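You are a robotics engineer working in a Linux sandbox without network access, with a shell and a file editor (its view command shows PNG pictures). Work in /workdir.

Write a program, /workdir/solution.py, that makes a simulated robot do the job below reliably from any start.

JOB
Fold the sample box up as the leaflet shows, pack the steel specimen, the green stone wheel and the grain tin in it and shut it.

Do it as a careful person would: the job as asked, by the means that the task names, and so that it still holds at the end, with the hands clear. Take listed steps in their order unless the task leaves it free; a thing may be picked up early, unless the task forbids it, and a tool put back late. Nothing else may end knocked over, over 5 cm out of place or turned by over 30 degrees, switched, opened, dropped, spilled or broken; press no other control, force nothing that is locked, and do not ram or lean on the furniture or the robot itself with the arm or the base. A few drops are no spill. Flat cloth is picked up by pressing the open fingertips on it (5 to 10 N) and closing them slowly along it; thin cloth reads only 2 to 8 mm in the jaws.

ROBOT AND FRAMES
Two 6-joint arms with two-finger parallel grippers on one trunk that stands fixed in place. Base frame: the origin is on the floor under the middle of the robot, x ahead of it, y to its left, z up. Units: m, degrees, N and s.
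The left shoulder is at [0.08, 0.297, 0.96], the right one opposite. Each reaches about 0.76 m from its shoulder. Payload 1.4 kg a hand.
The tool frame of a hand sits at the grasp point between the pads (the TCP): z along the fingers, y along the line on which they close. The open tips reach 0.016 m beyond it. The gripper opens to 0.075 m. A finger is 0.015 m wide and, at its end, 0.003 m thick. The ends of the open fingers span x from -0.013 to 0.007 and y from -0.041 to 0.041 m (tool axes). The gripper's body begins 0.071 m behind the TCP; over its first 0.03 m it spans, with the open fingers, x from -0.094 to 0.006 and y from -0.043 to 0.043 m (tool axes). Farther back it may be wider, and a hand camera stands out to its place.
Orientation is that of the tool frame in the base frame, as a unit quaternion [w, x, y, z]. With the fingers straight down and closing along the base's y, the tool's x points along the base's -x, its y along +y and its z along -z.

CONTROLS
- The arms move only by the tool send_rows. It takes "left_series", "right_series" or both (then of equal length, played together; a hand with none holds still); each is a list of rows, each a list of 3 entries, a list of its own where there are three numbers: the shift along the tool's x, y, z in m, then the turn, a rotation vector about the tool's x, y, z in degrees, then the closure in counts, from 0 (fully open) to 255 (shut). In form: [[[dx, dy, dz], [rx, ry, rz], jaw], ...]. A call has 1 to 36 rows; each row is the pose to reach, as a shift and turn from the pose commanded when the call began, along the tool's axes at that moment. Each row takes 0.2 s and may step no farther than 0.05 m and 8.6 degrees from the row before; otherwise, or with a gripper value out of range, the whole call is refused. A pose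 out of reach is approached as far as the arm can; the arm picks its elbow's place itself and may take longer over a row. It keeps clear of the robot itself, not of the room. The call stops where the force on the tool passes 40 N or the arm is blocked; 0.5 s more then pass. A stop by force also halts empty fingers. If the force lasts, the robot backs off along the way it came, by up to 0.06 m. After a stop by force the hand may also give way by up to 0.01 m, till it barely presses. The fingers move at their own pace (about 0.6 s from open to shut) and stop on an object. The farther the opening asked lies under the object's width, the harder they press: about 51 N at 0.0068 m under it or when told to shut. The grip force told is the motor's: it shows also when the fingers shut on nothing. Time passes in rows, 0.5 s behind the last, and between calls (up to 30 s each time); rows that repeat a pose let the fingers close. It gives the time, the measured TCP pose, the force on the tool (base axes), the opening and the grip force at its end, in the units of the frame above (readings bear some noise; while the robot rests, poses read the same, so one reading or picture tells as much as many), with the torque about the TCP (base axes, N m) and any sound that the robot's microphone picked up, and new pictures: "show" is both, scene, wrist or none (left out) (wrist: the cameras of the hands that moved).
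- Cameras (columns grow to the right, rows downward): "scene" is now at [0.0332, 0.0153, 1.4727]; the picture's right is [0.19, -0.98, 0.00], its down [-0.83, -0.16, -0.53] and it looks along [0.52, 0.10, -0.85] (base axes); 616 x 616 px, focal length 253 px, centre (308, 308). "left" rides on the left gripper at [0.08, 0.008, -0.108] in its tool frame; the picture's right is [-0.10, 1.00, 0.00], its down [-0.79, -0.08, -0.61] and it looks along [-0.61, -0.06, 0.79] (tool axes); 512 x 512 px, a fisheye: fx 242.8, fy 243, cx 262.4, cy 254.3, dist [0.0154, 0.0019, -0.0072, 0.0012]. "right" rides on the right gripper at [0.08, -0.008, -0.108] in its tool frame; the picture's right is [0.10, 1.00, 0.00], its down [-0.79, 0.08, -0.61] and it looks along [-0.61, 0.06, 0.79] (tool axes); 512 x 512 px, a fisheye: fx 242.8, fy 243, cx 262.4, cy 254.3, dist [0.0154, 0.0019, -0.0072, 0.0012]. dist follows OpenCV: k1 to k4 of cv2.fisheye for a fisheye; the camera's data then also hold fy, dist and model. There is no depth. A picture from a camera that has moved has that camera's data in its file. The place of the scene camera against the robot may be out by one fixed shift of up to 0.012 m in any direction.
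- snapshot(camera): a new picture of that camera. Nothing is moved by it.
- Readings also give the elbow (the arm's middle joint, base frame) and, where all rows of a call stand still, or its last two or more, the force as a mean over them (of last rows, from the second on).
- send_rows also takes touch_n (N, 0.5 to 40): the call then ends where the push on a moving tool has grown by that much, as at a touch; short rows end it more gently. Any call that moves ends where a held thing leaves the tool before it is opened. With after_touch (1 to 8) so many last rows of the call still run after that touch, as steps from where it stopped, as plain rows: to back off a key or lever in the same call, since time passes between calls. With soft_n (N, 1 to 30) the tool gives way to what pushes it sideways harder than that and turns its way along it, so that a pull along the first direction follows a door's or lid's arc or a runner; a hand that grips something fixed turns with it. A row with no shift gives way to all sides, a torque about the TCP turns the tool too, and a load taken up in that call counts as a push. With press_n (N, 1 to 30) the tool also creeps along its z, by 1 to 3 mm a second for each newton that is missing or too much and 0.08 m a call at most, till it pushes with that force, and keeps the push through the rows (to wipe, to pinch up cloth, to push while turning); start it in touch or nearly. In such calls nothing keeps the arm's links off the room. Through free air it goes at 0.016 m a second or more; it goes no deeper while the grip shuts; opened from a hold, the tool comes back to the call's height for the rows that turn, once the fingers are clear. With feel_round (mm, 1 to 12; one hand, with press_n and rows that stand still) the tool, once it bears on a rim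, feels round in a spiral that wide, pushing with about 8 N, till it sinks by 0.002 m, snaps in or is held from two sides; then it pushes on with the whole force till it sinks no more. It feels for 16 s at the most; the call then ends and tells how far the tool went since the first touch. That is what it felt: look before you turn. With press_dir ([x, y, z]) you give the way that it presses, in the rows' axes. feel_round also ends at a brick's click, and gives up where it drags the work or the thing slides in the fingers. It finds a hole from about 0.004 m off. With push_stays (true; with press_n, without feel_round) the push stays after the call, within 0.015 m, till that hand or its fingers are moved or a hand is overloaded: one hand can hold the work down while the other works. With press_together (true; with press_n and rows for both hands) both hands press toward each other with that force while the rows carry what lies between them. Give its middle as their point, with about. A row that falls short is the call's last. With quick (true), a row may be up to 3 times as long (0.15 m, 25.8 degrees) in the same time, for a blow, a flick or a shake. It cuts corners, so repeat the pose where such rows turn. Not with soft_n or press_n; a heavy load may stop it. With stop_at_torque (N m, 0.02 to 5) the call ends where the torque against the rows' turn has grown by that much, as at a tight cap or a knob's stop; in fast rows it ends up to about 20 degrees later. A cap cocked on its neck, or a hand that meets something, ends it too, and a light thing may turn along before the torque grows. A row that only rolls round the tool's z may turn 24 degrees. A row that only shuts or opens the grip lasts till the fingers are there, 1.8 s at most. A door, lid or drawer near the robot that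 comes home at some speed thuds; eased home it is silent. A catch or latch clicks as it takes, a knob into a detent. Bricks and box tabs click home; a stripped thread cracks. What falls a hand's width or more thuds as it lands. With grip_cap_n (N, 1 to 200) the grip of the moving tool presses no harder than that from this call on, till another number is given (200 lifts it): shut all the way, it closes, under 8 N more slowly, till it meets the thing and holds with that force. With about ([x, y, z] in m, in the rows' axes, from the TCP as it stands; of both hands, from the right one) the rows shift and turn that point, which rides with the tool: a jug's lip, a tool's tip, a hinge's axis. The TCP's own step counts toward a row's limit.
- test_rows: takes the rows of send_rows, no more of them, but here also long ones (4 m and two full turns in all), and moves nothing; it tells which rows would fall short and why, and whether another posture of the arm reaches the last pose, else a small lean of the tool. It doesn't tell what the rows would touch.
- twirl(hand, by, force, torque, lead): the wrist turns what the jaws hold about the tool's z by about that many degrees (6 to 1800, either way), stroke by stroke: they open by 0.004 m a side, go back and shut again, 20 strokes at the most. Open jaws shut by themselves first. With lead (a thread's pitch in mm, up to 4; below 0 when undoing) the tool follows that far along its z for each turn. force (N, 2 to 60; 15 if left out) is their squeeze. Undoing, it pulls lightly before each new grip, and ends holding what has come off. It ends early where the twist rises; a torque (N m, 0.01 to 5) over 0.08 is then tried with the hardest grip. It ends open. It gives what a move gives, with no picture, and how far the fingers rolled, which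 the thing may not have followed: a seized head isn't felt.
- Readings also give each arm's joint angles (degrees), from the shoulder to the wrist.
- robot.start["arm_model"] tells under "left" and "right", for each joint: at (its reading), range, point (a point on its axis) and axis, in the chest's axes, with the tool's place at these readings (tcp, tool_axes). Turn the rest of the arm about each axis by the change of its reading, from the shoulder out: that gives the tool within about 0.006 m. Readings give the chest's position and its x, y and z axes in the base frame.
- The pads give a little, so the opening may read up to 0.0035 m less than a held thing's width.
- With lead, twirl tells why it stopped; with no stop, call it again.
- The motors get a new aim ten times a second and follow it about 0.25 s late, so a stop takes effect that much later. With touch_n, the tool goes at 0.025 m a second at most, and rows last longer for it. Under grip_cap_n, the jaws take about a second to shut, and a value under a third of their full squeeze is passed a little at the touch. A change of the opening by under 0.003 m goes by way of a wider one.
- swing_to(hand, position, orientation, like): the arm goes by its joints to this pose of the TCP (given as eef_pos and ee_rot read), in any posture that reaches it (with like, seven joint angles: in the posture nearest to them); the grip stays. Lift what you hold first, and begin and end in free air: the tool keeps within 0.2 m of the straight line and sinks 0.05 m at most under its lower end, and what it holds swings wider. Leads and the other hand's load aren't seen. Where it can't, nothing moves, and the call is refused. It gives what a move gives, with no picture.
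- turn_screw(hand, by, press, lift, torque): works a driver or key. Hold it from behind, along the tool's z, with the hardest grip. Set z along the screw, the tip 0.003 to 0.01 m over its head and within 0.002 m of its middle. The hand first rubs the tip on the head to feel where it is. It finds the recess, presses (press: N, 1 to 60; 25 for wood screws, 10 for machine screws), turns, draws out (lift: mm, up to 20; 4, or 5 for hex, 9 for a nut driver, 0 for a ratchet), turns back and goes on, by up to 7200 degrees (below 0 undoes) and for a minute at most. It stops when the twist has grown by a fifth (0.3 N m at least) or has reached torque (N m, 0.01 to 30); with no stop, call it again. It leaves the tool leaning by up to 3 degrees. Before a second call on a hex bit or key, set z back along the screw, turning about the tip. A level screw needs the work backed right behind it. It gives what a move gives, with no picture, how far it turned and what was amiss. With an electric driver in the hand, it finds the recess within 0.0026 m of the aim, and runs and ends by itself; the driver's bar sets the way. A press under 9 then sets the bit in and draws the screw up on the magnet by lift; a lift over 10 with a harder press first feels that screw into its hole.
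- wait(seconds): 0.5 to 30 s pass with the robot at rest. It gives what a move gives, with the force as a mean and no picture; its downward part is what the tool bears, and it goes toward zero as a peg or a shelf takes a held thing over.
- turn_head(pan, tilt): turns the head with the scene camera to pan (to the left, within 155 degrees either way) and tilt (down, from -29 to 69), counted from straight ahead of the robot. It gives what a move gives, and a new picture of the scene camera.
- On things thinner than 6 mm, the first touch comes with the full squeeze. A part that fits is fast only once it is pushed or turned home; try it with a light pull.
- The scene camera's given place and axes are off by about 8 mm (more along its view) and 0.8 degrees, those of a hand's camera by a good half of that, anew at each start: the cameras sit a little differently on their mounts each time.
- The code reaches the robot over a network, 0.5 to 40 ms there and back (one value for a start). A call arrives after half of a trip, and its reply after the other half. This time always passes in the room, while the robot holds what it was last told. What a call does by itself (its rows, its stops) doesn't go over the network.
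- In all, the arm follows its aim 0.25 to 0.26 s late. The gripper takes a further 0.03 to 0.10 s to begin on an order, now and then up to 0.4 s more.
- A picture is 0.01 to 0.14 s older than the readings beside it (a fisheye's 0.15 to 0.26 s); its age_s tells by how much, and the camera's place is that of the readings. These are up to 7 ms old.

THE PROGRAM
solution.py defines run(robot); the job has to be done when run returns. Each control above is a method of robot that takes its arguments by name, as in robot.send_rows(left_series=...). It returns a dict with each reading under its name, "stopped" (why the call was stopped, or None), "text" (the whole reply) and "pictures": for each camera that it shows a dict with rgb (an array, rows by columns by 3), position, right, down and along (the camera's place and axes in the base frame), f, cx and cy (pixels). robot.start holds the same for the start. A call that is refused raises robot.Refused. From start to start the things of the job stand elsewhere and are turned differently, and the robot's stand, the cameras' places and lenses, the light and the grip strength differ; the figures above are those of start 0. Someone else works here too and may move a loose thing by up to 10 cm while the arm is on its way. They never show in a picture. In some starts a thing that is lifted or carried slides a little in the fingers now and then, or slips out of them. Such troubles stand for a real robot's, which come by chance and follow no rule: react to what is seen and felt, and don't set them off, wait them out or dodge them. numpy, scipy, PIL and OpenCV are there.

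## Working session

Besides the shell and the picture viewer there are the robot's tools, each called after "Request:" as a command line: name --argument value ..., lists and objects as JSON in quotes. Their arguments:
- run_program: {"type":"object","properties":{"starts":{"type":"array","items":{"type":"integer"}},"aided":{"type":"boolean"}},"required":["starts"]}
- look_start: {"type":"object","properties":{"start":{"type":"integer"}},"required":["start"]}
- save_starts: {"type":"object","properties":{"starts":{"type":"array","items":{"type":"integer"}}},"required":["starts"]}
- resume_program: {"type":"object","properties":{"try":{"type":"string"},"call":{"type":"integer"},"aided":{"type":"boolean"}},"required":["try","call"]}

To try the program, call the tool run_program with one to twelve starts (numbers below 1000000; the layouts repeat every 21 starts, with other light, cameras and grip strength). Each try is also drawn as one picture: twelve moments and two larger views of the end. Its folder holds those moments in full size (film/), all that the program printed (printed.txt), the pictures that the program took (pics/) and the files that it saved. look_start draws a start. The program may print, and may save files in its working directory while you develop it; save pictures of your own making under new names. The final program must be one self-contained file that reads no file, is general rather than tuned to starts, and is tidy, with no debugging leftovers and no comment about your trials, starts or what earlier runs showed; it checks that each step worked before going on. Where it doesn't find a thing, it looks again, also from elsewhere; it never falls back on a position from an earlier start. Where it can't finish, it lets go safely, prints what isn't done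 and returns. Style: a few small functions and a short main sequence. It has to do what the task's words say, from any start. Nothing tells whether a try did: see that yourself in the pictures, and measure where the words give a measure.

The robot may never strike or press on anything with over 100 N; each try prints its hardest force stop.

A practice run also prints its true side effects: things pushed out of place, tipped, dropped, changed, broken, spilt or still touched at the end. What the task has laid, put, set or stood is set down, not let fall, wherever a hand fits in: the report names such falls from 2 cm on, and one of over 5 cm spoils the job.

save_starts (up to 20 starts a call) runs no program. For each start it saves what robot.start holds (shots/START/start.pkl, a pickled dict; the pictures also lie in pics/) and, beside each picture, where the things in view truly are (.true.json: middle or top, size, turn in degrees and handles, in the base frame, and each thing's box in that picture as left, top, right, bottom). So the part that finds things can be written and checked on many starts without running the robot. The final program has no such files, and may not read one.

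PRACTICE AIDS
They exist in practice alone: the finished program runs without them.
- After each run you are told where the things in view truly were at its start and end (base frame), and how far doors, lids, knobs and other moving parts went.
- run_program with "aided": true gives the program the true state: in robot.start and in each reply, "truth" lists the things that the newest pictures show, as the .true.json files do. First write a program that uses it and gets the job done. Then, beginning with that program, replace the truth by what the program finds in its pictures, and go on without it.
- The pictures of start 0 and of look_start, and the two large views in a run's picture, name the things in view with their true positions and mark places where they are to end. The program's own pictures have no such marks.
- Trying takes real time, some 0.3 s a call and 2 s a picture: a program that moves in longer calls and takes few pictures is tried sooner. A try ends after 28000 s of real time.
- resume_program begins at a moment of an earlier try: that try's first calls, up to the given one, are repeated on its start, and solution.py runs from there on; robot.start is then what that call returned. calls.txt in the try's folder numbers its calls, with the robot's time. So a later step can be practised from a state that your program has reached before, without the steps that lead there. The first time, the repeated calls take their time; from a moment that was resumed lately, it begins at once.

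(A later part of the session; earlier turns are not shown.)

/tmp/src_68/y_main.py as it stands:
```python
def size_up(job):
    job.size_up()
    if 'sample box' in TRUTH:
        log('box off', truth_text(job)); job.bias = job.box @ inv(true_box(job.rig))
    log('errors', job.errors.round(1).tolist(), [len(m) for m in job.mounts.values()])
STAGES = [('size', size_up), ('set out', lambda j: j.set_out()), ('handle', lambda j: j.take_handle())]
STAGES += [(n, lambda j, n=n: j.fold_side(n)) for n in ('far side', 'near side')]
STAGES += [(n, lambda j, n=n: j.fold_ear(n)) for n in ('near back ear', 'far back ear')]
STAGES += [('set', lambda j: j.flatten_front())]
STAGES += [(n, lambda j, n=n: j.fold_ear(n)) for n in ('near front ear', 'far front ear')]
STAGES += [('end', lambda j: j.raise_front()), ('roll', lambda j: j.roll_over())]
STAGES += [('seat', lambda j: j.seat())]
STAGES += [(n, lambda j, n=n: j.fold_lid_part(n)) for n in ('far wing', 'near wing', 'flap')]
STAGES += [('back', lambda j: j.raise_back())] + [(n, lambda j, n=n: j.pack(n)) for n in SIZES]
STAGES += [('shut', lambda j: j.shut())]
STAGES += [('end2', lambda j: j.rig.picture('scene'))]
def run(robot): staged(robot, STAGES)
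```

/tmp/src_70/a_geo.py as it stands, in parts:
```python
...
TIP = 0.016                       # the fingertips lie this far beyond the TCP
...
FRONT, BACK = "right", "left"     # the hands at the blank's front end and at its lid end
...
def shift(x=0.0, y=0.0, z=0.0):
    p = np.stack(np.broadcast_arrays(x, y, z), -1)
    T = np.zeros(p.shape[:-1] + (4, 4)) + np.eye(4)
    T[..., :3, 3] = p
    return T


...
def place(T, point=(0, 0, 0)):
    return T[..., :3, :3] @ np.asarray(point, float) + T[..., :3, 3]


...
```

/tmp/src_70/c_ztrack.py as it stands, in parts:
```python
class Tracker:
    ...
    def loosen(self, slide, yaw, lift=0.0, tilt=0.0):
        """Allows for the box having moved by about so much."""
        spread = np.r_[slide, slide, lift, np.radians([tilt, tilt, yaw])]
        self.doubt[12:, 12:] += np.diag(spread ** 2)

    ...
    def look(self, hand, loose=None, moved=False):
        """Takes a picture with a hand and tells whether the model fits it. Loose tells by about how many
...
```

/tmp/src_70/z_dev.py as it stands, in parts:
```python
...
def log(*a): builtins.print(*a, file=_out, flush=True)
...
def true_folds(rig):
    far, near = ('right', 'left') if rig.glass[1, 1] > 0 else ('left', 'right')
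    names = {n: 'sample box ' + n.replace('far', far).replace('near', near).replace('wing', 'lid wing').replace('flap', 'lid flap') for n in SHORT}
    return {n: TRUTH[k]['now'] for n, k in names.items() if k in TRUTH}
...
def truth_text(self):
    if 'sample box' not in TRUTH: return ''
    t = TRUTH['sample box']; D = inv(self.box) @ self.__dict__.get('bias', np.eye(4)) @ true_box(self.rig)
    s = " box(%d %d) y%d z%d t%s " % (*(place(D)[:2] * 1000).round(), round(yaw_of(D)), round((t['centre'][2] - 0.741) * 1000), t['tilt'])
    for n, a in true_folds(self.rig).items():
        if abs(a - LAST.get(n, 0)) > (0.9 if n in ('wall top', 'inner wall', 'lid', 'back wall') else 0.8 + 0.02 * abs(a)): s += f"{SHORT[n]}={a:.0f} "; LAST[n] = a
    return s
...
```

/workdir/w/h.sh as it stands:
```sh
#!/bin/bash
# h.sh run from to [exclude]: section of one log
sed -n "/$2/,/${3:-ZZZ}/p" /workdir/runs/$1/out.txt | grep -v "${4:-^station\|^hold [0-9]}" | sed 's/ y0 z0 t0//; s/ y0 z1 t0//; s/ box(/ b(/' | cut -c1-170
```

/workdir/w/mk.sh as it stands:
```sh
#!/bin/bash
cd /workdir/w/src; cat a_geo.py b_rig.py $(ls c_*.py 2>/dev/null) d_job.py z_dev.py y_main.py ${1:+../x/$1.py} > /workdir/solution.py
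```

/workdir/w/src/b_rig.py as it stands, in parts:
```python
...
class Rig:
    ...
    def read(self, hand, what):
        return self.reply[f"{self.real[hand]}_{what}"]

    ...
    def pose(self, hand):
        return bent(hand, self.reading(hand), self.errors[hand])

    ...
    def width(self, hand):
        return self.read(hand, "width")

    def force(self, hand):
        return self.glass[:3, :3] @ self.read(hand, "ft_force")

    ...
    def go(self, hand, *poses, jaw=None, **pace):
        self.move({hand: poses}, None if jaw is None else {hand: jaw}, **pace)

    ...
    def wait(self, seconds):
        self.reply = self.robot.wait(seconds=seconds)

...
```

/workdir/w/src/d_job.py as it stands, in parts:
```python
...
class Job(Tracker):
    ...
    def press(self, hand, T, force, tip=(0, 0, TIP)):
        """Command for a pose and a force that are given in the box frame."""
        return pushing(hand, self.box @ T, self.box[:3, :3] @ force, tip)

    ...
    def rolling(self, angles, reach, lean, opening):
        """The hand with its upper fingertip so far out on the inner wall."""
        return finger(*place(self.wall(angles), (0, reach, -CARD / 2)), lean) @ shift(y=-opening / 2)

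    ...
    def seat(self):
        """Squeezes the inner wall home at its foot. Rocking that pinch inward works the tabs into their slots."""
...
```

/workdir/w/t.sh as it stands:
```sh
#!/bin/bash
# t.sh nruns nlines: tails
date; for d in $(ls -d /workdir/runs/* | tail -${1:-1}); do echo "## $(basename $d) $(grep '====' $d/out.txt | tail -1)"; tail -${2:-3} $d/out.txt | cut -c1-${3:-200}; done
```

```bash
cd /workdir/w; for s in 14 0 1 3 9 13; do echo "# $s"; ./h.sh 076_start$s "==== roll" "==== seat" | grep -v "^====" | sed -n '1p;5,8p;13,16p' | cut -c1-130; done; cat src/z_dev.py src/y_main.py; cat x/6.py
```

```text
# 14
look158 r 191/20 d(1 0 0|0 0 1) F:30/30 T:1/1 I:13/12 S:88/82 b(-2 -3) 
roll   t=297 r (-1 -58 88.5) F(0.1 -0.5 1.8) w=48.2 g=1 b(-2 -3) Ef=89 ef=89 F=86 
roll   t=298 r (0 -47 82.4) F(-0.5 -1.3 3.8) w=52.4 g=1 b(-2 -3) Ef=92 F=91 T=11 I=25 
roll   t=299 r (0 -36 70.9) F(-0.5 -0.5 3.5) w=56.6 g=3 b(-2 -3) ef=94 T=25 I=36 
roll   t=301 r (0 -35 53.6) F(-0.8 1.2 5.3) w=56.6 g=1 b(-2 -3) ef=90 F=88 T=35 I=61 
roll   t=310 r (-1 -55 64.0) F(-0.3 0.2 1.8) w=42.8 g=1 b(-2 -3) Ef=89 ef=89 F=88 T=22 I=41 
roll   t=312 r (0 -51 51.1) F(0.3 0.7 7.8) w=43.1 g=4 b(-2 -3) Ef=93 ef=93 T=34 I=68 
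roll   t=313 r (-1 -52 48.8) F(-1.2 -1.2 14.1) w=43.1 g=4 b(-2 -3) S=82 F=91 I=74 
roll   t=316 r (1 -40 35.0) F(-0.1 0.9 6.7) w=35.7 g=2 b(-2 -3) T=31 I=98 
# 0
look169 r 129/22 d(-1 0 0|0 0 -0) F:30/28 T:1/1 I:14/13 S:89/85 b(1 2) y1 z0 t0 
roll   t=310 r (-2 -59 87.4) F(-0.6 -1.4 0.8) w=48.0 g=1 b(1 2) y1 z0 t0 Ef=89 ef=89 F=87 
roll   t=312 r (-1 -47 82.2) F(-1.0 -1.6 3.5) w=52.3 g=1 b(1 2) y1 z0 t0 F=91 T=12 I=27 
roll   t=313 r (-1 -36 71.8) F(-0.3 -0.9 5.2) w=55.6 g=2 b(1 2) y1 z0 t0 Ef=92 ef=93 T=27 I=36 
roll   t=314 r (0 -36 52.1) F(-0.6 1.4 5.6) w=55.6 g=2 b(1 2) y1 z0 t0 Ef=89 ef=89 F=85 T=61 I=40 
roll   t=323 r (-2 -53 63.6) F(-0.8 -1.3 3.0) w=43.0 g=1 b(1 2) y1 z0 t0 Ef=91 ef=92 F=88 T=43 I=23 
roll   t=325 r (-2 -53 45.4) F(-0.2 0.7 6.7) w=43.4 g=3 b(1 2) y1 z0 t0 S=88 s=88 T=84 I=35 
roll   t=326 r (-2 -54 38.0) F(-0.3 1.5 8.9) w=43.4 g=3 b(1 2) y1 z0 t0 T=97 I=40 
roll   t=330 r (-2 -46 21.8) F(0.3 2.9 4.3) w=35.8 g=2 b(1 2) y1 z0 t0 I=54 
# 1
look209 r 171/25 d(1 -1 0|0 -0 -0) F:29/30 T:1/1 I:14/13 S:90/85 b(1 0) 
roll   t=379 r (0 -59 87.1) F(-0.4 -1.5 1.8) w=48.0 g=1 b(1 0) Ef=89 ef=89 F=85 I=20 
roll   t=380 r (0 -47 80.9) F(-0.4 -1.6 3.3) w=52.3 g=1 b(1 0) F=91 T=11 I=24 
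roll   t=382 r (0 -36 69.9) F(0.7 -0.5 4.1) w=56.8 g=2 b(1 0) Ef=92 ef=93 T=25 I=36 
roll   t=383 r (0 -36 52.8) F(-0.2 1.7 3.7) w=56.8 g=2 b(1 0) Ef=89 ef=88 F=84 T=54 I=42 
roll   t=392 r (-1 -55 62.6) F(0.3 -1.5 2.1) w=42.5 g=0 b(1 0) Ef=88 ef=88 F=84 T=40 I=25 
roll   t=394 r (-1 -53 47.5) F(0.2 0.5 7.6) w=42.7 g=3 b(1 0) s=86 T=67 I=40 
roll   t=395 r (-2 -53 38.8) F(0.1 2.8 9.0) w=43.1 g=3 b(1 0) S=90 s=90 T=85 I=43 
roll   t=398 r (-1 -47 24.6) F(-0.5 1.4 4.6) w=35.4 g=2 b(2 -1) F=88 T=97 I=50 
# 3
look188 r 179/2 d(1 0 0|0 0 -0) F:31/32 T:1/0 I:14/12 S:88/84 b(0 -2) y1 z0 t0 
roll   t=350 r (0 -58 86.7) F(0.7 -0.6 0.9) w=48.3 g=0 b(0 -2) y1 z0 t0 Ef=89 ef=89 F=88 I=20 
roll   t=351 r (0 -47 81.1) F(0.7 -0.5 3.2) w=52.2 g=1 b(0 -2) y1 z0 t0 T=13 I=29 
roll   t=353 r (0 -37 69.1) F(0.2 -0.3 5.1) w=56.5 g=2 b(0 -2) y1 z0 t0 Ef=93 ef=93 T=28 I=38 
roll   t=354 r (1 -36 51.0) F(-0.0 1.1 3.3) w=56.5 g=2 b(0 -2) y1 z0 t0 T=49 I=50 
roll   t=363 r (-1 -54 61.8) F(0.2 -1.3 2.7) w=42.8 g=1 b(0 -2) y1 z0 t0 Ef=94 ef=94 F=91 T=33 I=31 
roll   t=365 r (-1 -53 50.1) F(0.5 0.5 8.2) w=43.1 g=3 b(0 -2) y1 z0 t0 T=49 I=48 
roll   t=366 r (-1 -54 47.9) F(-0.2 -2.6 13.1) w=43.1 g=4 b(0 -2) y1 z0 t0 I=56 
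roll   t=369 r (-1 -53 17.6) F(0.8 3.5 2.0) w=35.3 g=2 b(0 -2) y1 z0 t0 S=90 s=90 Ef=90 ef=90 T=96 I=62 
# 9
look191 r 123/9 d(1 0 0|0 -0 0) F:29/29 T:1/1 I:13/13 S:90/85 b(3 0) y-1 z0 t0 
roll   t=351 r (0 -59 87.0) F(-0.8 -1.5 1.5) w=48.3 g=0 b(3 0) y-1 z0 t0 Ef=89 ef=89 F=86 
roll   t=352 r (0 -47 80.6) F(-0.7 -1.5 3.5) w=52.3 g=1 b(3 0) y-1 z0 t0 F=91 T=12 I=25 
roll   t=354 r (0 -37 70.3) F(-1.3 -1.0 3.9) w=56.8 g=2 b(3 0) y-1 z0 t0 Ef=92 ef=93 T=27 I=32 
roll   t=355 r (0 -36 52.2) F(0.3 0.9 5.5) w=56.7 g=2 b(3 0) y-1 z0 t0 Ef=89 ef=89 F=84 T=62 I=35 
roll   t=364 r (0 -54 61.7) F(-0.0 -1.4 2.1) w=42.7 g=1 b(3 0) y-1 z0 t0 Ef=89 ef=89 F=86 T=44 I=20 
roll   t=366 r (-1 -52 46.3) F(0.8 0.5 6.9) w=43.4 g=4 b(3 0) y-1 z0 t0 S=87 s=87 T=79 I=31 
roll   t=367 r (-2 -53 38.6) F(0.1 2.5 8.7) w=43.4 g=4 b(3 0) y-1 z0 t0 T=97 I=33 
roll   t=370 r (0 -45 27.4) F(-1.3 1.1 5.7) w=35.7 g=2 b(3 0) y-1 z0 t0 S=90 s=90 I=45 
# 13
look167 r 164/8 d(-1 0 0|-0 0 0) F:31/31 T:1/1 I:14/13 S:88/84 b(2 -1) 
roll   t=313 r (0 -61 86.1) F(-0.6 -1.2 0.5) w=48.0 g=0 b(2 -1) Ef=90 ef=90 F=90 
roll   t=314 r (0 -50 80.4) F(-0.2 -3.1 3.6) w=52.1 g=1 b(2 -1) T=14 I=27 
roll   t=316 r (0 -39 69.2) F(-0.1 -0.3 4.0) w=56.6 g=2 b(2 -1) Ef=94 ef=94 T=33 I=32 
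roll   t=317 r (0 -37 52.0) F(-0.6 0.5 4.1) w=56.6 g=2 b(2 -1) T=62 I=34 
roll   t=326 r (0 -56 62.2) F(-0.3 -1.8 2.1) w=42.6 g=1 b(2 -1) Ef=94 ef=94 F=90 T=45 I=19 
roll   t=328 r (0 -54 50.5) F(0.2 -0.5 8.7) w=43.1 g=4 b(2 -1) S=86 Ef=97 ef=97 T=66 I=29 
roll   t=329 r (-1 -54 47.9) F(1.0 -2.4 14.2) w=43.1 g=3 b(2 -1) I=35 
roll   t=332 r (0 -47 24.9) F(-1.1 0.5 5.2) w=35.7 g=2 b(2 -1) S=90 s=90 Ef=90 ef=90 T=98 I=45 


# ---------------------------------------------------------------- development only
import pickle, glob, os, builtins, traceback, copy
np.set_printoptions(suppress=True, precision=3, linewidth=200)
_out = open('out.txt', 'w')
def log(*a): builtins.print(*a, file=_out, flush=True)
TRUTH = {}; SEEN = {}
SHORT = {'far side':'S','near side':'s','far front ear':'Ef','near front ear':'ef','far back ear':'Eb','near back ear':'eb','front wall':'F','wall top':'T','inner wall':'I','back wall':'B','lid':'lid','flap':'flap','far wing':'W','near wing':'w'}
class Spy:
    def __init__(s, robot): s._r = robot; s.start = robot.start; s.Refused = robot.Refused; s.n = 0; s.absorb(robot.start)
    def absorb(s, r):
        for t in r.get('truth', []) or []: TRUTH[t['name']] = t
        for l in r.get('text', '').splitlines():
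            if re.search('sound|hear|click|thud|microph', l): log('   SOUND', l[:200], [k for k in r if re.search('sound|hear|click', k)])
    def __getattr__(s, name):
        def f(**k):
            r = getattr(s._r, name)(**k); s.n += 1; s.absorb(r); return r
        return f
def true_box(rig):
    t = TRUTH['sample box']; return rig.glass @ on_table(t['centre'][0], t['centre'][1], t['yaw']) @ rig.glass @ (spin('z', 180) if rig.glass[1, 1] < 0 else np.eye(4))
def true_folds(rig):
    far, near = ('right', 'left') if rig.glass[1, 1] > 0 else ('left', 'right')
    names = {n: 'sample box ' + n.replace('far', far).replace('near', near).replace('wing', 'lid wing').replace('flap', 'lid flap') for n in SHORT}
    return {n: TRUTH[k]['now'] for n, k in names.items() if k in TRUTH}
LAST = {}
def truth_text(self):
    if 'sample box' not in TRUTH: return ''
    t = TRUTH['sample box']; D = inv(self.box) @ self.__dict__.get('bias', np.eye(4)) @ true_box(self.rig)
    s = " box(%d %d) y%d z%d t%s " % (*(place(D)[:2] * 1000).round(), round(yaw_of(D)), round((t['centre'][2] - 0.741) * 1000), t['tilt'])
    for n, a in true_folds(self.rig).items():
        if abs(a - LAST.get(n, 0)) > (0.9 if n in ('wall top', 'inner wall', 'lid', 'back wall') else 0.8 + 0.02 * abs(a)): s += f"{SHORT[n]}={a:.0f} "; LAST[n] = a
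    return s
def note(self, tag, hand, tip=(0, 0, TIP)):
    rig = self.rig
    log(f"{tag:6s} t={rig.reply['t']:.0f} {hand[0]} (%d %d %.1f) F(%.1f %.1f %.1f) w={rig.read(hand, 'width') * 1000:.1f} g={rig.read(hand, 'grip_force'):.0f}" % (*(place(inv(self.box) @ rig.pose(hand), tip) * 1000).round(1), *(rig.force(hand) @ self.box[:3, :3])) + truth_text(self))
Job.note = note
def debug(self, hand, view, scene, mean, p, hands, found, missed):
    img = view.shot['rgb'].copy()
    for q, cols in ((mean, ((255, 255, 0),) * 2), (p, ((255, 0, 0), (0, 0, 255)))):
        _, _, px, _, oc = visible_edges(view, scene(q), hands)
        for x, o in zip(px, oc): cv2.circle(img, (int(x[0] * 8 + .5), int(x[1] * 8 + .5)), 7, cols[int(o)], -1, cv2.LINE_AA, 3)
    tag = f"{self.rig.robot.n:03d}"
    cv2.imwrite(f"fit_{tag}.jpg", img[..., ::-1])
    pickle.dump(dict(shot=view.shot, hand=hand, job={k: v for k, v in self.__dict__.items() if k not in ('rig', 'room')}, rig={k: v for k, v in self.rig.__dict__.items() if k != 'robot'}, truth=TRUTH, loose=self.last_loose), open(f'look_{tag}.pkl', 'wb'))
    tf = true_folds(self.rig)
    self.said = f"look{tag} {hand[0]} {found.sum():.0f}/{missed.sum():.0f} d(%d %d %d|%.0f %.0f %.0f) " % (*(p[12:15] * 1000).round(), *np.degrees(p[15:18])) + ' '.join(f"{SHORT[n]}:{a:.0f}/{tf.get(n, np.nan):.0f}" for n, a in zip(CREASES, p[24:]) if n in (self.last_loose or {}) or abs(a - tf.get(n, a)) > 4)
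Tracker.debug = debug
_adjust = Tracker.adjust
def dev_adjust(self, hand, view, loose):
    self.last_loose = loose
    if not getattr(self.rig.robot._r, 'real', True):
        if 'front wall' in loose and not self.folds['front wall']: self.folds['front wall'] = 8
        return True
    r = _adjust(self, hand, view, loose)
    log(self.said + ('' if r else ' FAILED') + truth_text(self))
    return r
Tracker.adjust = dev_adjust
def said_good(self, name, pose, found):
    s = f'good {name[:5]} {found:.2f}'
    if pose is not None:
        s += ' at (%.3f %.3f)' % tuple(place(pose)[:2])
        if name in TRUTH:
            t = TRUTH[name]; g = self.rig.glass
            s += ' off (%d %d)' % tuple(1000 * (place(pose) - g[:3, :3] @ t['centre'])[:2]) + (' y%d' % ((yaw_of(pose) - g[1, 1] * t['yaw'] + 90) % 180 - 90) if name == STEEL else '')
    log(s)
Job.said_good = said_good
def staged(robot, stages):
    spy = Spy(robot); rig = Rig(spy); first = 0
    try:
        if robot.start['t'] > 0:
            for f in sorted(glob.glob('/workdir/runs/*/stage_*.pkl'), key=os.path.getmtime)[::-1]:
                c = pickle.load(open(f, 'rb'))
                if abs(c['t'] - robot.start['t']) < 0.06 and np.allclose(c['pos'], robot.start['left_eef_pos'], atol=0.001): break
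            else: raise SystemExit('no checkpoint')
            first = [n for n, _ in stages].index(c['name']); spy.n = c['n']; rig.__dict__.update(c['rig']); TRUTH.update({**c['truth'], **TRUTH})
            job = Job(rig); job.room = Room.__new__(Room); job.room.__dict__.update(c['room'] or {}); job.__dict__.update(c['job'])
            if 'end' in (c['room'] or {}): job.room.__dict__.update(edge=0.16, left=0.55, right=-0.56, leaflet=on_table(0.60, 0.085, -17), goods={})
        else: job = Job(rig)
        for name, f in stages[first:]:
            if getattr(robot, 'real', True): rig.wait(0.5)
            pickle.dump(dict(name=name, n=spy.n, t=rig.reply['t'], pos=rig.reply['left_eef_pos'], truth=TRUTH, room=job.room and job.room.__dict__, rig={k: v for k, v in rig.__dict__.items() if k not in ('robot', 'reply')}, job={k: v for k, v in job.__dict__.items() if k not in ('rig', 'room')}), open(f'stage_{spy.n:03d}.pkl', 'wb'))
            log(f'==== {name} (call {spy.n})'); f(job)
    except Trouble as e:
        log('TROUBLE', e, [l.split(', ', 1)[1] for l in traceback.format_exc().splitlines() if l.startswith('  File')][2:]); rig.picture('scene')
    except Exception:
        log(traceback.format_exc())
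def size_up(job):
    job.persist(job.size_up)
    if 'sample box' in TRUTH:
        log('box off', truth_text(job)); job.bias = job.box @ inv(true_box(job.rig))
    log('errors', job.errors.round(1).tolist(), [len(m) for m in job.mounts.values()])
STAGES = [('size', size_up), ('handle', lambda j: j.persist(j.keep_hold))]
STAGES += [(n, lambda j, n=n: j.persist(j.fold, n)) for n in list(PINCHES)[:6]]
STAGES += [('end', lambda j: j.persist(j.raise_front)), ('roll', lambda j: j.roll_over())]
STAGES += [('seat', lambda j: j.seat())]
STAGES += [(n, lambda j, n=n: j.persist(j.fold, n)) for n in list(PINCHES)[6:]]
STAGES += [('back', lambda j: j.persist(j.raise_back))] + [(n, lambda j, n=n: j.persist(j.pack, n)) for n in SIZES]
STAGES += [('shut', lambda j: j.persist(j.shut))]
STAGES += [('end2', lambda j: (j.let_go(), j.rig.picture('scene'), j.note('end', FRONT)))]
def run(robot): staged(robot, STAGES)
def fine(j, tag, tip=0):
    f = true_folds(j.rig); rig = j.rig
    log(f"{tag:7s} y=%.1f z=%.1f" % tuple(1000 * place(inv(j.box) @ rig.pose(FRONT), (0, tip, TIP))[1:]), 'F(%.1f %.1f)' % tuple((rig.force(FRONT) @ j.box[:3, :3])[1:]), f"w={rig.width(FRONT) * 1000:.1f} g={rig.read(FRONT, 'grip_force'):.0f}",
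        'F=%.1f T=%.1f I=%.1f sum=%.1f' % (f['front wall'], f['wall top'], f['inner wall'], f['front wall'] + f['wall top'] + f['inner wall'] - 90), 'E=%.0f/%.0f S=%.0f/%.0f' % tuple(f[k] for k in ('far front ear','near front ear','far side','near side')), rig.clicks or '')
def roll(j, *steps):
    for angles, reach, lean, opening, push, down in steps:
        opening /= 1000
        T = j.rolling(angles, reach / 1000, lean, opening)
        j.rig.go(FRONT, j.press(FRONT, T, (0, push, -down), (0, opening / 2, TIP)), jaw=opening, step=0.012, turn=5, rest=1)
        fine(j, 'roll', opening / 2)
def exp(j):
    rig = j.rig
    rig.go(FRONT, j.box @ shift(z=0.02) @ j.rolling((32, 1, 14), 0.035, 76, 0.025) @ shift(z=-0.05), rest=1)
    j.loosen(0.002, 1)
    j.look(FRONT, {"front wall": 5, "wall top": 2, "inner wall": 6})
    F, I = j.folds["front wall"], j.folds["inner wall"]
    rig.go(FRONT, j.box @ j.rolling((F, 1, I), 0.028, 76, 0.02) @ shift(z=-0.04), jaw=0.02)
    roll(j, ((F,1,I), 28, 76, 20, 0, 0), ((52,3,I+1), 28, 76, 30, 1.7, -0.8), ((72,4,I+2), 28, 74, 40, 2.5, 0), ((90,6,I+3), 28, 66, 48, 3.0, 1.0),
         ((90,20,24), 28, 55, 52, 3.0, 3), ((90,38,32), 28, 44, 56, 1.8, 5), ((90,55,40), 28, 36, 56, 0, 6.5))
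    rig.wait(2); fine(j, 'wait', 0.028)
    roll(j, ((80,42,26), 28, 50, 50, 0, 0), ((48,36,19), 22, 68, 40, -0.3, -0.5), ((48,36,19), 11, 68, 36, -0.3, 0), ((70,38,20), 11, 62, 42, 1.8, 1), ((90,42,21), 11, 54, 43, 2, 5),
         ((90,68,23), 11, 45, 42, 0.5, 12), ((90,92,23), 12, 36, 42, 0, 13))
    rig.wait(1.5); fine(j, 'wait', 0.021)
    roll(j, ((90, 95, 37), 26, 24, 35, 0, 9), ((90, 95, 50), 35, 10, 31, 0, 10), ((90, 95, 60), 44, 0, 30, 0, 10))
    rig.go(FRONT, j.on_wall(0.008, 0.03, 6), j.on_wall(0.008, 0.03, 1), rest=1); fine(j, 'deep')
    for o in (20, 15):
        rig.go(FRONT, j.on_wall(0.008, o / 1000), jaw=o / 1000, rest=2); fine(j, f'o={o}')
    def tilt(lean, down): return j.press(FRONT, finger(0, WALL + 0.001, 0.008, lean), -down * Z)
    for rep in range(4):
        rig.go(FRONT, tilt(6, 0), rest=1)
        rig.go(FRONT, tilt(6, 0), jaw=0, rest=4); fine(j, 'hard')
        rig.go(FRONT, tilt(-3, 9), rest=2, turn=3); fine(j, 'lean')
        rig.go(FRONT, tilt(-1, 5), jaw=0.016, rest=2); fine(j, 'open')
STAGES = STAGES[:[n for n, _ in STAGES].index('roll')] + [('roll', exp)]
```

```bash
cd /workdir/w; cat > x/7.py <<'EOF'
def fine(j, tag, tip=0):
    f = true_folds(j.rig); rig = j.rig
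    log(f"{tag:7s} y=%.1f z=%.1f" % tuple(1000 * place(inv(j.box) @ rig.pose(FRONT), (0, tip, TIP))[1:]), 'F(%.1f %.1f)' % tuple((rig.force(FRONT) @ j.box[:3, :3])[1:]), f"w={rig.width(FRONT) * 1000:.1f}",
        'F=%.1f T=%.1f I=%.1f' % (f['front wall'], f['wall top'], f['inner wall']), 'E=%.0f/%.0f S=%.0f/%.0f' % tuple(f[k] for k in ('far front ear','near front ear','far side','near side')), rig.clicks or '', truth_text(j)[:14])
def roll(j, *steps):
    for angles, reach, lean, opening, push, down in steps:
        opening /= 1000
        T = j.rolling(angles, reach / 1000, lean, opening)
        j.rig.go(FRONT, j.press(FRONT, T, (0, push, -down), (0, opening / 2, TIP)), jaw=opening, step=0.012, turn=5, rest=1)
        fine(j, 'roll', opening / 2)
def exp(j):
    rig = j.rig
    rig.go(FRONT, j.box @ shift(z=0.02) @ j.rolling((32, 1, 14), 0.035, 76, 0.025) @ shift(z=-0.05), rest=1)
    j.loosen(0.002, 1)
    j.look(FRONT, {"front wall": 5, "wall top": 2, "inner wall": 6})
    rest = j.folds["front wall"], 1, j.folds["inner wall"]
    rig.go(FRONT, j.box @ j.rolling(rest, 0.028, 76, 0.02) @ shift(z=-0.04), jaw=0.02)
    roll(j, (rest, 20, 76, 20, 0, 0), ((52, 3, 14), 16, 76, 30, 2, -0.8), ((72, 4, 15), 14, 74, 36, 3, 0), ((90, 6, 16), 14, 68, 42, 4, 1),
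         ((90, 20, 20), 14, 60, 44, 5, 3.5), ((90, 38, 24), 14, 53, 44, 4.8, 6), ((90, 58, 26), 14, 45, 44, 3.5, 9))
    rig.wait(2); fine(j, 'wait', 0.022)
    roll(j, ((80, 42, 21), 14, 54, 43, 0, 0), ((48, 36, 19), 11, 68, 36, -0.3, 0), ((70, 38, 20), 11, 62, 42, 2.3, 0.5),
         ((90, 42, 21), 11, 54, 43, 3.8, 3), ((90, 68, 23), 11, 45, 42, 2.8, 11), ((90, 92, 23), 12, 36, 42, 1, 13))
    rig.wait(1.5); fine(j, 'wait', 0.021)
    roll(j, ((90, 95, 37), 26, 24, 35, 0, 9), ((90, 95, 50), 35, 10, 31, 0, 10), ((90, 95, 60), 44, 0, 30, 0, 10))
STAGES = STAGES[:[n for n, _ in STAGES].index('roll')] + [('roll', exp), ('seat', lambda j: j.seat())]
EOF
./mk.sh 7; grep "==== roll" /workdir/runs/076_start1[14]/out.txt /workdir/runs/076_start3/out.txt; grep "==== back" /workdir/runs/076_start3/out.txt
```

```text
/workdir/runs/076_start11/out.txt:==== roll (call 209)
/workdir/runs/076_start14/out.txt:==== roll (call 156)
/workdir/runs/076_start3/out.txt:==== roll (call 186)
==== back (call 266)
```

Request:
resume_program --try "076_start14" --call 156 --aided true

```text
start 14: the program ran to its end; ended at 346 s after 42 calls; force stops 0; side effects: sample box front is still touched; sample box inner is still touched; picture: runs/077_start14/film.png
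truly, at the start (base frame, m): sample box middle [0.307, -0.033, 0.741], turned 0.0 degrees; steel specimen middle [0.213, -0.239, 0.75], turned 86.0 degrees; sample box inside top [0.307, -0.031, 0.743], turned 0.0 degrees; green stone wheel middle [0.581, -0.265, 0.749], turned 174.0 degrees; grain tin middle [0.338, 0.39, 0.749], turned -118.0 degrees; sample box inner wall middle [0.307, -0.183, 0.741], turned to 0.0 degrees (shut 90.0, open 0.0); sample box lid middle [0.306, 0.153, 0.741], turned to -0.0 degrees (shut 90.0, open 0.0); sample box wall top middle [0.307, -0.156, 0.741], turned to -0.0 degrees (shut 90.0, open 0.0); sample box back wall middle [0.306, 0.063, 0.741], turned to -0.0 degrees (shut 90.0, open 0.0); sample box front wall middle [0.307, -0.129, 0.741], turned to -0.0 degrees (shut 90.0, open 0.0); sample box right lid wing middle [0.401, 0.157, 0.741], turned to 0.0 degrees (shut 90.0, open 0.0); sample box right front ear middle [0.412, -0.13, 0.741], turned to -0.0 degrees (shut 90.0, open 0.0); sample box left lid wing middle [0.211, 0.156, 0.741], turned to 0.0 degrees (shut 90.0, open 0.0); sample box right back ear middle [0.412, 0.063, 0.741], turned to 0.0 degrees (shut 90.0, open 0.0); sample box left back ear middle [0.201, 0.062, 0.741], turned to 0.0 degrees (shut 90.0, open 0.0); sample box lid flap middle [0.306, 0.239, 0.741], turned to 0.0 degrees (shut 90.0, open 0.0)
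truly, at the end (base frame, m): sample box middle [0.349, 0.085, 0.742], turned -12.0 degrees; steel specimen middle [0.213, -0.239, 0.75], turned 86.0 degrees; sample box inside top [0.35, 0.087, 0.743], turned -12.0 degrees; green stone wheel middle [0.581, -0.265, 0.749], turned 174.0 degrees; grain tin middle [0.323, 0.478, 0.749], turned -100.0 degrees; sample box inner wall middle [0.336, 0.022, 0.767], turned to 96.7 degrees (shut 90.0, open 0.0); sample box front wall middle [0.335, 0.015, 0.766], turned to 90.1 degrees (shut 90.0, open 0.0); sample box wall top middle [0.336, 0.019, 0.79], turned to 83.9 degrees (shut 90.0, open 0.0); sample box right front ear middle [0.387, 0.008, 0.766], turned to 89.7 degrees (shut 90.0, open 0.0); sample box left front ear middle [0.284, 0.029, 0.766], turned to 89.7 degrees (shut 90.0, open 0.0); sample box right side middle [0.429, 0.069, 0.766], turned to 89.8 degrees (shut 90.0, open 0.0); sample box left back ear middle [0.309, 0.165, 0.766], turned to 86.9 degrees (shut 90.0, open 0.0); sample box left side middle [0.269, 0.102, 0.766], turned to 89.0 degrees (shut 90.0, open 0.0); sample box right back ear middle [0.417, 0.144, 0.766], turned to 83.5 degrees (shut 90.0, open 0.0); sample box back wall middle [0.369, 0.179, 0.742], turned to 0.0 degrees (shut 90.0, open 0.0); sample box lid middle [0.387, 0.268, 0.742], turned to -0.0 degrees (shut 90.0, open 0.0)
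truly, parts that move: sample box inner wall turns from 90 (shut) to 0 (open) degrees: 0 at the start, 0 to 103.8 on the way, 96.7 at the end; sample box lid turns from 90 (shut) to 0 (open) degrees: -0 at the start, -0.1 to 4.7 on the way, -0 at the end; sample box wall top turns from 90 (shut) to 0 (open) degrees: -0 at the start, -0 to 97.1 on the way, 83.9 at the end; sample box back wall turns from 90 (shut) to 0 (open) degrees: -0 at the start, -1 to 4.8 on the way, 0 at the end; sample box front wall turns from 90 (shut) to 0 (open) degrees: -0 at the start, -3.5 to 91.9 on the way, 90.1 at the end; sample box right lid wing turns from 90 (shut) to 0 (open) degrees: 0 at the start, 0 to 0.7 on the way, 0.7 at the end; sample box right front ear turns from 90 (shut) to 0 (open) degrees: -0 at the start, -42.7 to 133.8 on the way, 89.7 at the end; sample box left lid wing turns from 90 (shut) to 0 (open) degrees: 0 at the start, 0 to 1.2 on the way, 1.1 at the end
```

```bash
cd /workdir/w; ./t.sh 1 40; ./h.sh 076_start3 "==== back" "==== steel" | head -30;  ./h.sh 076_start12 "==== back" "==== steel" | head -30
```

```text
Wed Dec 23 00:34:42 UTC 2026
## 077_start14 ==== seat (call 179)
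==== roll (call 157)
look159 r 183/21 d(1 0 0|-0 0 1) F:30/30 T:1/1 I:14/12 S:88/82 box(-2 -3) y0 z0 t0 S=82 s=83 Ef=78 ef=83 Eb=84 eb=87 F=30 I=12 w=1 
roll    y=-136.1 z=44.0 F(0.1 -0.5) w=19.9 F=32.1 T=0.9 I=11.9 E=78/83 S=82/83   box(-2 -3) y0
roll    y=-112.6 z=60.0 F(-1.8 -0.4) w=30.1 F=51.3 T=2.5 I=13.7 E=80/83 S=80/83   box(-2 -3) y0
roll    y=-89.6 z=70.9 F(-1.8 0.8) w=35.8 F=68.4 T=4.8 I=16.4 E=84/85 S=79/82   box(-2 -3) y0
roll    y=-63.3 z=74.8 F(-1.5 0.9) w=42.0 F=88.1 T=4.8 I=16.6 E=89/89 S=79/82   box(-2 -3) y0
roll    y=-56.8 z=73.5 F(-1.8 3.6) w=44.6 F=90.7 T=8.5 I=20.8 E=91/92 S=79/82   box(-2 -3) y0
roll    y=-50.4 z=69.7 F(-1.4 6.3) w=44.6 F=91.9 T=15.6 I=28.4 E=99/103 S=79/82   box(-2 -3) y0
roll    y=-44.5 z=61.6 F(0.1 7.5) w=44.8 F=91.8 T=35.1 I=32.5 E=98/102 S=79/82   box(-2 -3) y0
wait    y=-44.7 z=61.3 F(0.4 7.0) w=44.8 F=91.4 T=36.5 I=32.5 E=98/98 S=80/82   box(-2 -3) y0
roll    y=-63.2 z=71.3 F(-0.6 2.4) w=43.6 F=82.0 T=24.0 I=20.1 E=88/88 S=80/82   box(-2 -3) y0
roll    y=-102.2 z=55.5 F(-0.5 0.7) w=36.5 F=53.7 T=17.8 I=15.9 E=80/83 S=80/82   box(-2 -3) y0
roll    y=-79.0 z=63.6 F(-1.8 0.2) w=42.2 F=74.3 T=17.8 I=15.9 E=86/86 S=79/82   box(-2 -3) y0
roll    y=-56.4 z=62.8 F(-3.5 3.1) w=42.2 F=91.4 T=27.9 I=19.1 E=96/97 S=79/81   box(-2 -3) y0
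roll    y=-54.5 z=56.9 F(-4.1 12.8) w=43.0 F=91.7 T=38.1 I=30.5 E=97/100 S=80/81   box(-2 -3) y0
roll    y=-54.8 z=55.3 F(-5.6 18.1) w=43.0 F=91.7 T=40.3 I=37.6 E=98/100 S=80/81   box(-2 -3) y0
wait    y=-54.2 z=53.7 F(-3.0 15.4) w=43.0 F=91.6 T=45.0 I=37.6 E=98/99 S=81/81   box(-2 -3) y0
roll    y=-51.7 z=53.7 F(-8.5 19.0) w=35.0 F=91.3 T=52.2 I=39.6 E=98/97 S=83/83   box(-2 -3) y0
roll    y=-51.9 z=54.0 F(-6.9 23.3) w=31.1 F=91.2 T=54.4 I=39.9 E=98/98 S=84/84   box(-2 -3) y0
roll    y=-51.0 z=53.1 F(-5.4 25.4) w=29.4 F=91.1 T=54.7 I=46.1 E=97/97 S=84/84   box(-2 -3) y0
==== seat (call 179)
deep   t=320 r (0 -54 19.1) F(1.0 1.1 4.7) w=29.8 g=2 box(-1 -3) y0 z0 t0 S=90 s=90 Ef=90 ef=90 T=97 I=51 
rock   t=328 r (0 -66 5.9) F(1.7 1.5 4.5) w=15.6 g=0 box(-1 -3) y0 z0 t0 T=79 I=100 
   SOUND heard: click, click ['heard']
rock   t=335 r (0 -70 5.9) F(0.2 0.7 5.4) w=15.9 g=0 box(-1 -6) y-1 z0 t0 T=81 
rock   t=341 r (-1 -72 6.0) F(0.6 -0.3 5.7) w=15.8 g=0 box(0 -8) y-1 z0 t0 T=84 I=96 
wall   t=344 r (0 -69 16.5) F(0.1 -1.0 0.6) w=8.8 g=56 box(0 -8) y-1 z0 t0 
==== back (call 266)
under  t=475 l (-1 202 15.2) F(1.6 0.9 -1.7) w=0.0 g=45 b(1 -4) y1 z20 t15 
down   t=476 l (-1 175 45.5) F(0.7 1.8 -2.2) w=0.0 g=46 b(0 -3) y0 z3 t2 lid=16 
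rise   t=478 l (0 73 105.4) F(0.5 2.6 -1.5) w=0.0 g=45 b(0 -5) y0 z3 t2 B=31 lid=82 
left   t=484 l (-4 241 74.5) F(-1.4 0.1 -0.4) w=0.0 g=46 b(0 -5) lid=41 
fly left up 0.0 back 0.0 free 23.0
look276 r 275/27 d(0 -4 0|0 -0 1) T:86/81 B:35/11 lid:6/40 b(0 0) y-1 z0 t0 I=98 B=11 
==== steel specimen (call 277)
==== back (call 230)
under  t=410 l (-4 204 13.9) F(0.3 0.1 -1.3) w=0.2 g=45 b(-3 -5) y1 z20 t15 
down   t=412 l (-2 178 47.3) F(0.8 0.7 -1.0) w=0.2 g=44 b(-2 -5) y0 z2 t1 lid=13 
rise   t=413 l (-2 70 107.3) F(0.6 0.2 -1.6) w=0.2 g=45 b(-2 -7) B=82 lid=10 
left   t=419 l (-3 243 74.8) F(-1.5 -0.6 0.6) w=0.2 g=45 b(-2 -7) lid=1 
fly left up 0.0 back 0.0 free 23.0
look240 r 397/8 d(-1 -6 0|-0 -0 -0) B:37/38 lid:4/1 b(-1 0) I=95 B=38 
==== steel specimen (call 241)
```

```bash
cd /workdir/w; for s in 14 11 0 1 3 9 12 13; do echo "# $s: $(sed -n '/==== far side/,/==== roll/p' /workdir/runs/076_start$s/out.txt | grep -o '==== [a-z ]*\| [Ss]=[0-9]*\| [Ee]f=[0-9-]*' | sed 's/==== /|/; s/ back / b/; s/ front / f/' | tr -d '\n')"; done; ./h.sh 076_start14 "==== far side" "==== near back" | cut -c1-150
```

```text
# 14: |far side  S=55 Ef=-3 S=73 s=1 Ef=-1 ef=1 S=143 Ef=-11 S=88 Ef=-18|near side  s=54 ef=-3 s=73 ef=-1 s=144 ef=-12 s=87 ef=-16|near bear |far bear |near fear  s=84 ef=9 ef=142 ef=81|far fear  Ef=29 Ef=132 Ef=78|end  S=85 S=82 Ef=83 ef=84 Ef=78|roll 
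# 11: |far side  S=56 Ef=-4 S=75 Ef=-1 S=143 Ef=-9 S=88 Ef=-20|near side  s=54 ef=-3 s=72 ef=-2 s=143 ef=-10 s=87 ef=-14|near bear |far bear |near fear  s=82 ef=9 ef=142 ef=81|far fear  Ef=30 Ef=142 Ef=81|end  S=85 Ef=85|roll 
# 0: |far side  S=52 Ef=-2 S=73 S=145 Ef=-10 S=88 Ef=-22|near side  s=55 ef=-3 s=71 ef=-2 s=143 ef=-10 s=87 ef=-15|near bear |far bear |near fear  ef=9 ef=142 ef=81|far fear  Ef=30 Ef=142 Ef=81|end  S=85 s=84 Ef=84 ef=84|roll 
# 1: |far side  S=53 Ef=-3 S=73 s=1 Ef=-2 ef=1 S=144 Ef=-11 S=88 Ef=-23|near side  s=54 ef=-3 s=73 ef=-1 s=144 ef=-9 s=87 ef=-15|near bear |far bear  Ef=-21|near fear  ef=8 ef=141 ef=80|far fear  Ef=30 Ef=142 Ef=82|end  S=85 s=83 Ef=85 ef=84|roll 
# 3: |far side  S=54 Ef=-3 S=73 Ef=-1 S=145 Ef=-11 S=88 Ef=-23|near side  s=54 ef=-2 s=73 ef=-1 s=145 ef=-10 s=87 ef=-17|near bear |far bear |near fear  ef=9 ef=142 ef=80|far fear  S=83 S=86 Ef=30 Ef=142 Ef=81|end  s=83 Ef=85 ef=84 Ef=82|roll 
# 9: |far side  S=52 Ef=-3 S=73 Ef=-1 S=146 Ef=-13 S=88 Ef=-22 ef=1|near side  s=55 ef=-3 s=73 ef=-1 s=143 ef=-9 s=87 ef=-16|near bear |far bear |near fear  ef=9 ef=142 ef=81|far fear  Ef=29 Ef=141 Ef=80|end  S=85 s=84 Ef=84|roll 
# 12: |far side  S=54 Ef=-3 S=73 s=1 Ef=-1 S=146 Ef=-13 ef=1 S=89 Ef=-24|near side  s=54 ef=-3 s=72 ef=-2 s=145 ef=-11 s=87 ef=-17|near bear |far bear |near fear  ef=9 ef=141 ef=81|far fear  S=84 S=90 Ef=29 Ef=142 Ef=81|end  S=87 s=84 Ef=85 ef=84|roll 
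# 13: |far side  S=54 Ef=-3 S=71 Ef=-1 S=142 Ef=-8 S=86 Ef=-13|near side  s=53 ef=-2 s=73 ef=-1 s=143 ef=-9 s=87 ef=-15|near bear |far bear |near fear  ef=9 ef=141 ef=80|far fear  Ef=30 Ef=142 Ef=82|end  s=84 Ef=85 ef=84|roll 
==== far side (call 66)
look069 l 100/19 d(4 -2 -5|0 -0 1) F:10/10 T:5/5 I:17/17 B:4/4 lid:4/3 b(-2 4) y-1 z38 t12 Eb=1 F=10 T=5 I=17 B=4 lid=3 
gape   t=125 l (99 -21 1.4) F(1.9 -1.5 -1.2) w=70.0 g=0 b(-2 4) y-1 z38 t12 
pinch  t=127 l (96 -20 22.3) F(0.7 0.5 0.2) w=1.7 g=56 b(-7 1) y0 z32 t13 S=55 Ef=-3 F=13 T=4 I=15 B=5 lid=5 
down   t=129 l (82 -17 34.4) F(-3.1 4.7 0.6) w=1.7 g=56 b(-11 0) y1 z2 t1 S=73 s=1 Ef=-1 ef=1 F=1 T=8 I=27 B=-1 lid=0 
   FAULT None ["row 13 (row 13: the arm would meet the robot's body; short by 0.007 m and 1.0 degrees)"] of 13
stop   t=132 l (49 -20 21.5) F(-6.0 5.1 13.3) w=3.9 g=56 b(-1 -8) y-1 z0 t0 S=143 Ef=-11 Eb=-10 eb=1 F=-0 
free   t=142 l (81 0 83.9) F(1.4 -2.7 0.4) w=24.7 g=0 b(-2 -6) y-1 z1 t0 S=88 Ef=-18 Eb=-19 
look077 l 225/16 d(2 0 0|-0 0 1) S:89/88 Ef:-15/-18 Eb:-18/-19 b(-1 -5) y-1 z1 t0 
==== near side (call 78)
look081 l 160/17 d(0 0 -4|0 -0 -0) F:11/9 T:5/5 I:17/18 B:4/3 lid:4/3 b(0 3) y-1 z40 t12 F=9 T=5 I=18 B=3 lid=3 
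gape   t=149 l (-99 -18 4.0) F(0.3 1.6 1.3) w=69.6 g=0 b(0 3) y-1 z39 t12 
pinch  t=150 l (-96 -21 26.3) F(-1.2 -0.3 -1.3) w=2.5 g=56 b(2 -1) y-1 z34 t12 s=54 ef=-3 F=13 T=4 I=17 lid=4 w=1 
down   t=152 l (-86 -19 33.6) F(-0.4 2.0 -0.1) w=2.5 g=56 b(3 -5) y-1 z1 t0 s=73 ef=-1 F=-0 T=8 I=28 B=-0 
stop   t=155 l (-52 -18 15.7) F(-4.3 4.5 12.0) w=3.8 g=56 b(0 -5) y-1 z0 t0 s=144 ef=-12 eb=-11 lid=0 
free   t=166 l (-84 0 77.2) F(-0.6 0.1 -2.1) w=24.9 g=0 b(0 -5) y-1 z1 t0 s=87 ef=-16 eb=-16 
look089 l 213/11 d(-2 0 0|-0 0 -0) s:88/87 ef:-16/-16 eb:-17/-16 b(0 -4) 
==== near back ear (call 90)
```

```bash
cd /workdir/w; python3 - <<'EOF'
s=open('x/7.py').read()
a=s.index("    roll(j, (rest, 20"); b=s.index("STAGES =")
s=s[:a]+'''    roll(j, (rest, 20, 76, 20, 0, 0), ((52, 3, 14), 15, 76, 30, 2, -0.8), ((72, 4, 15), 12, 74, 36, 3, 0), ((90, 6, 16), 12, 68, 42, 4, 1),
         ((90, 20, 20), 12, 60, 44, 5, 4), ((90, 38, 24), 12, 53, 44, 4.8, 7), ((90, 58, 26), 12, 45, 43, 3.5, 10))
    for push, down in ((2, 12), (1, 13), (0, 13), (-1, 14), (-2, 14), (-3, 14), (-4, 14), (-2, 16), (0, 17), (2, 17), (4, 17), (2, 19), (0, 19), (-2, 19), (-4, 19)):
        roll(j, ((90, 75, 25), 12, 41, 42, push, down))
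        if place(inv(j.box) @ rig.pose(FRONT), (0, 0.021, TIP))[2] < 0.046: break
    roll(j, ((90, 92, 23), 12, 36, 42, max(push, -1), 13))
    rig.wait(1.5); fine(j, 'wait', 0.021)
    roll(j, ((90, 95, 37), 26, 24, 35, 0, 9), ((90, 95, 50), 35, 10, 31, 0, 10), ((90, 95, 60), 44, 0, 30, 0, 10))
'''+s[b:]
open('x/7.py','w').write(s)
EOF
./mk.sh 7
```

```text
(no output)
```

Request:
resume_program --try "076_start14" --call 156 --aided true

```text
start 14: the program ran to its end; ended at 339 s after 39 calls; force stops 0; side effects: sample box front is still touched; sample box inner is still touched; picture: runs/078_start14/film.png
truly, at the start (base frame, m): sample box middle [0.307, -0.033, 0.741], turned 0.0 degrees; steel specimen middle [0.213, -0.239, 0.75], turned 86.0 degrees; sample box inside top [0.307, -0.031, 0.743], turned 0.0 degrees; green stone wheel middle [0.581, -0.265, 0.749], turned 174.0 degrees; grain tin middle [0.338, 0.39, 0.749], turned -118.0 degrees; sample box inner wall middle [0.307, -0.183, 0.741], turned to 0.0 degrees (shut 90.0, open 0.0); sample box lid middle [0.306, 0.153, 0.741], turned to -0.0 degrees (shut 90.0, open 0.0); sample box wall top middle [0.307, -0.156, 0.741], turned to -0.0 degrees (shut 90.0, open 0.0); sample box back wall middle [0.306, 0.063, 0.741], turned to -0.0 degrees (shut 90.0, open 0.0); sample box front wall middle [0.307, -0.129, 0.741], turned to -0.0 degrees (shut 90.0, open 0.0); sample box right lid wing middle [0.401, 0.157, 0.741], turned to 0.0 degrees (shut 90.0, open 0.0); sample box right front ear middle [0.412, -0.13, 0.741], turned to -0.0 degrees (shut 90.0, open 0.0); sample box left lid wing middle [0.211, 0.156, 0.741], turned to 0.0 degrees (shut 90.0, open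 0.0); sample box right back ear middle [0.412, 0.063, 0.741], turned to 0.0 degrees (shut 90.0, open 0.0); sample box left back ear middle [0.201, 0.062, 0.741], turned to 0.0 degrees (shut 90.0, open 0.0); sample box lid flap middle [0.306, 0.239, 0.741], turned to 0.0 degrees (shut 90.0, open 0.0)
truly, at the end (base frame, m): sample box middle [0.35, 0.085, 0.742], turned -11.0 degrees; steel specimen middle [0.213, -0.239, 0.75], turned 86.0 degrees; sample box inside top [0.35, 0.087, 0.743], turned -11.0 degrees; green stone wheel middle [0.581, -0.265, 0.749], turned 174.0 degrees; grain tin middle [0.323, 0.478, 0.749], turned -100.0 degrees; sample box inner wall middle [0.337, 0.021, 0.767], turned to 98.0 degrees (shut 90.0, open 0.0); sample box front wall middle [0.336, 0.015, 0.766], turned to 90.1 degrees (shut 90.0, open 0.0); sample box wall top middle [0.336, 0.018, 0.79], turned to 82.6 degrees (shut 90.0, open 0.0); sample box left front ear middle [0.285, 0.028, 0.766], turned to 89.7 degrees (shut 90.0, open 0.0); sample box right front ear middle [0.387, 0.008, 0.766], turned to 89.7 degrees (shut 90.0, open 0.0); sample box left back ear middle [0.31, 0.164, 0.766], turned to 86.9 degrees (shut 90.0, open 0.0); sample box left side middle [0.27, 0.101, 0.766], turned to 89.8 degrees (shut 90.0, open 0.0); sample box right side middle [0.43, 0.069, 0.766], turned to 89.9 degrees (shut 90.0, open 0.0); sample box right back ear middle [0.417, 0.144, 0.765], turned to 83.4 degrees (shut 90.0, open 0.0); sample box back wall middle [0.368, 0.179, 0.742], turned to 0.0 degrees (shut 90.0, open 0.0); sample box lid middle [0.386, 0.268, 0.742], turned to -0.0 degrees (shut 90.0, open 0.0)
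truly, parts that move: sample box inner wall turns from 90 (shut) to 0 (open) degrees: 0 at the start, 0 to 108.3 on the way, 98 at the end; sample box lid turns from 90 (shut) to 0 (open) degrees: -0 at the start, -0.2 to -0 on the way, -0 at the end; sample box wall top turns from 90 (shut) to 0 (open) degrees: -0 at the start, -0 to 97.4 on the way, 82.6 at the end; sample box back wall turns from 90 (shut) to 0 (open) degrees: -0 at the start, -1 to 0.2 on the way, 0 at the end; sample box front wall turns from 90 (shut) to 0 (open) degrees: -0 at the start, -0 to 92 on the way, 90.1 at the end; sample box right lid wing turns from 90 (shut) to 0 (open) degrees: 0 at the start, 0 to 0 on the way, 0 at the end; sample box right front ear turns from 90 (shut) to 0 (open) degrees: -0 at the start, -0 to 100.4 on the way, 89.7 at the end; sample box left lid wing turns from 90 (shut) to 0 (open) degrees: 0 at the start, 0 to 0 on the way, 0 at the end
```

```bash
cd /workdir/w; ./t.sh 1 40 125 | tail -n +6
```

```text
roll    y=-112.9 z=58.9 F(-1.8 0.1) w=30.1 F=50.9 T=2.5 I=13.6 E=80/83 S=80/83   box(-2 -3) y0
roll    y=-89.3 z=70.0 F(-2.0 1.1) w=35.8 F=68.8 T=4.6 I=16.1 E=84/85 S=79/82   box(-2 -3) y0
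roll    y=-64.7 z=73.1 F(-1.7 0.4) w=42.0 F=87.7 T=4.6 I=16.2 E=89/89 S=79/82   box(-2 -3) y0
roll    y=-58.4 z=71.2 F(-2.0 3.9) w=44.6 F=90.7 T=8.2 I=20.2 E=91/92 S=79/82   box(-2 -3) y0
roll    y=-52.7 z=68.0 F(-1.4 7.0) w=44.6 F=92.0 T=14.9 I=27.6 E=100/104 S=79/82   box(-2 -3) y0
roll    y=-47.3 z=58.2 F(1.0 7.3) w=43.7 F=91.7 T=43.0 I=29.0 E=100/100 S=80/82   box(-2 -3) y0
roll    y=-51.6 z=46.9 F(2.1 7.5) w=42.7 F=84.9 T=76.1 I=30.3 E=89/89 S=87/87   box(-2 -3) y0
roll    y=-53.0 z=45.6 F(4.0 7.6) w=42.7 F=85.0 T=78.7 I=30.5 E=89/89 S=87/87   box(-2 -3) y0
roll    y=-52.7 z=39.2 F(2.9 7.5) w=42.7 F=86.6 T=90.0 I=35.9 E=89/89 S=90/90   box(-2 -3) y0
wait    y=-52.9 z=38.9 F(2.8 6.8) w=42.7 F=86.8 T=90.7 I=35.9 E=89/89 S=90/90   box(-2 -3) y0
roll    y=-46.7 z=27.0 F(1.1 5.3) w=35.5 F=88.3 T=97.4 I=46.4 E=90/90 S=90/90   box(-2 -3) y0
roll    y=-47.1 z=7.6 F(1.0 3.3) w=31.5 F=88.7 T=96.8 I=62.0 E=90/90 S=90/90   box(-2 -4) y0
roll    y=-45.7 z=4.6 F(-1.0 8.5) w=29.7 F=88.7 T=96.7 I=61.8 E=90/90 S=90/90   box(-2 -4) y0
==== seat (call 175)
deep   t=312 r (0 -55 8.2) F(-1.3 -1.7 0.1) w=29.9 g=2 box(-2 -4) y0 z0 t0 T=96 I=57 
   FAULT stopped in row 3 (right hand): the held thing left the tool; the comma [] of 3
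rock   t=322 r (0 -69 5.7) F(0.2 1.6 4.6) w=15.5 g=0 box(-1 -5) y-1 z0 t0 T=77 I=104 
   SOUND heard: click, click ['heard']
rock   t=328 r (0 -72 5.5) F(0.5 -1.3 5.1) w=15.9 g=0 box(1 -7) y-1 z0 t0 T=81 I=99 
rock   t=334 r (-2 -72 5.8) F(1.1 -0.3 4.7) w=15.5 g=0 box(1 -8) y-1 z0 t0 T=83 I=98 
wall   t=337 r (0 -69 17.3) F(-0.2 -0.5 0.3) w=8.7 g=56 box(1 -8) y-1 z0 t0 
```

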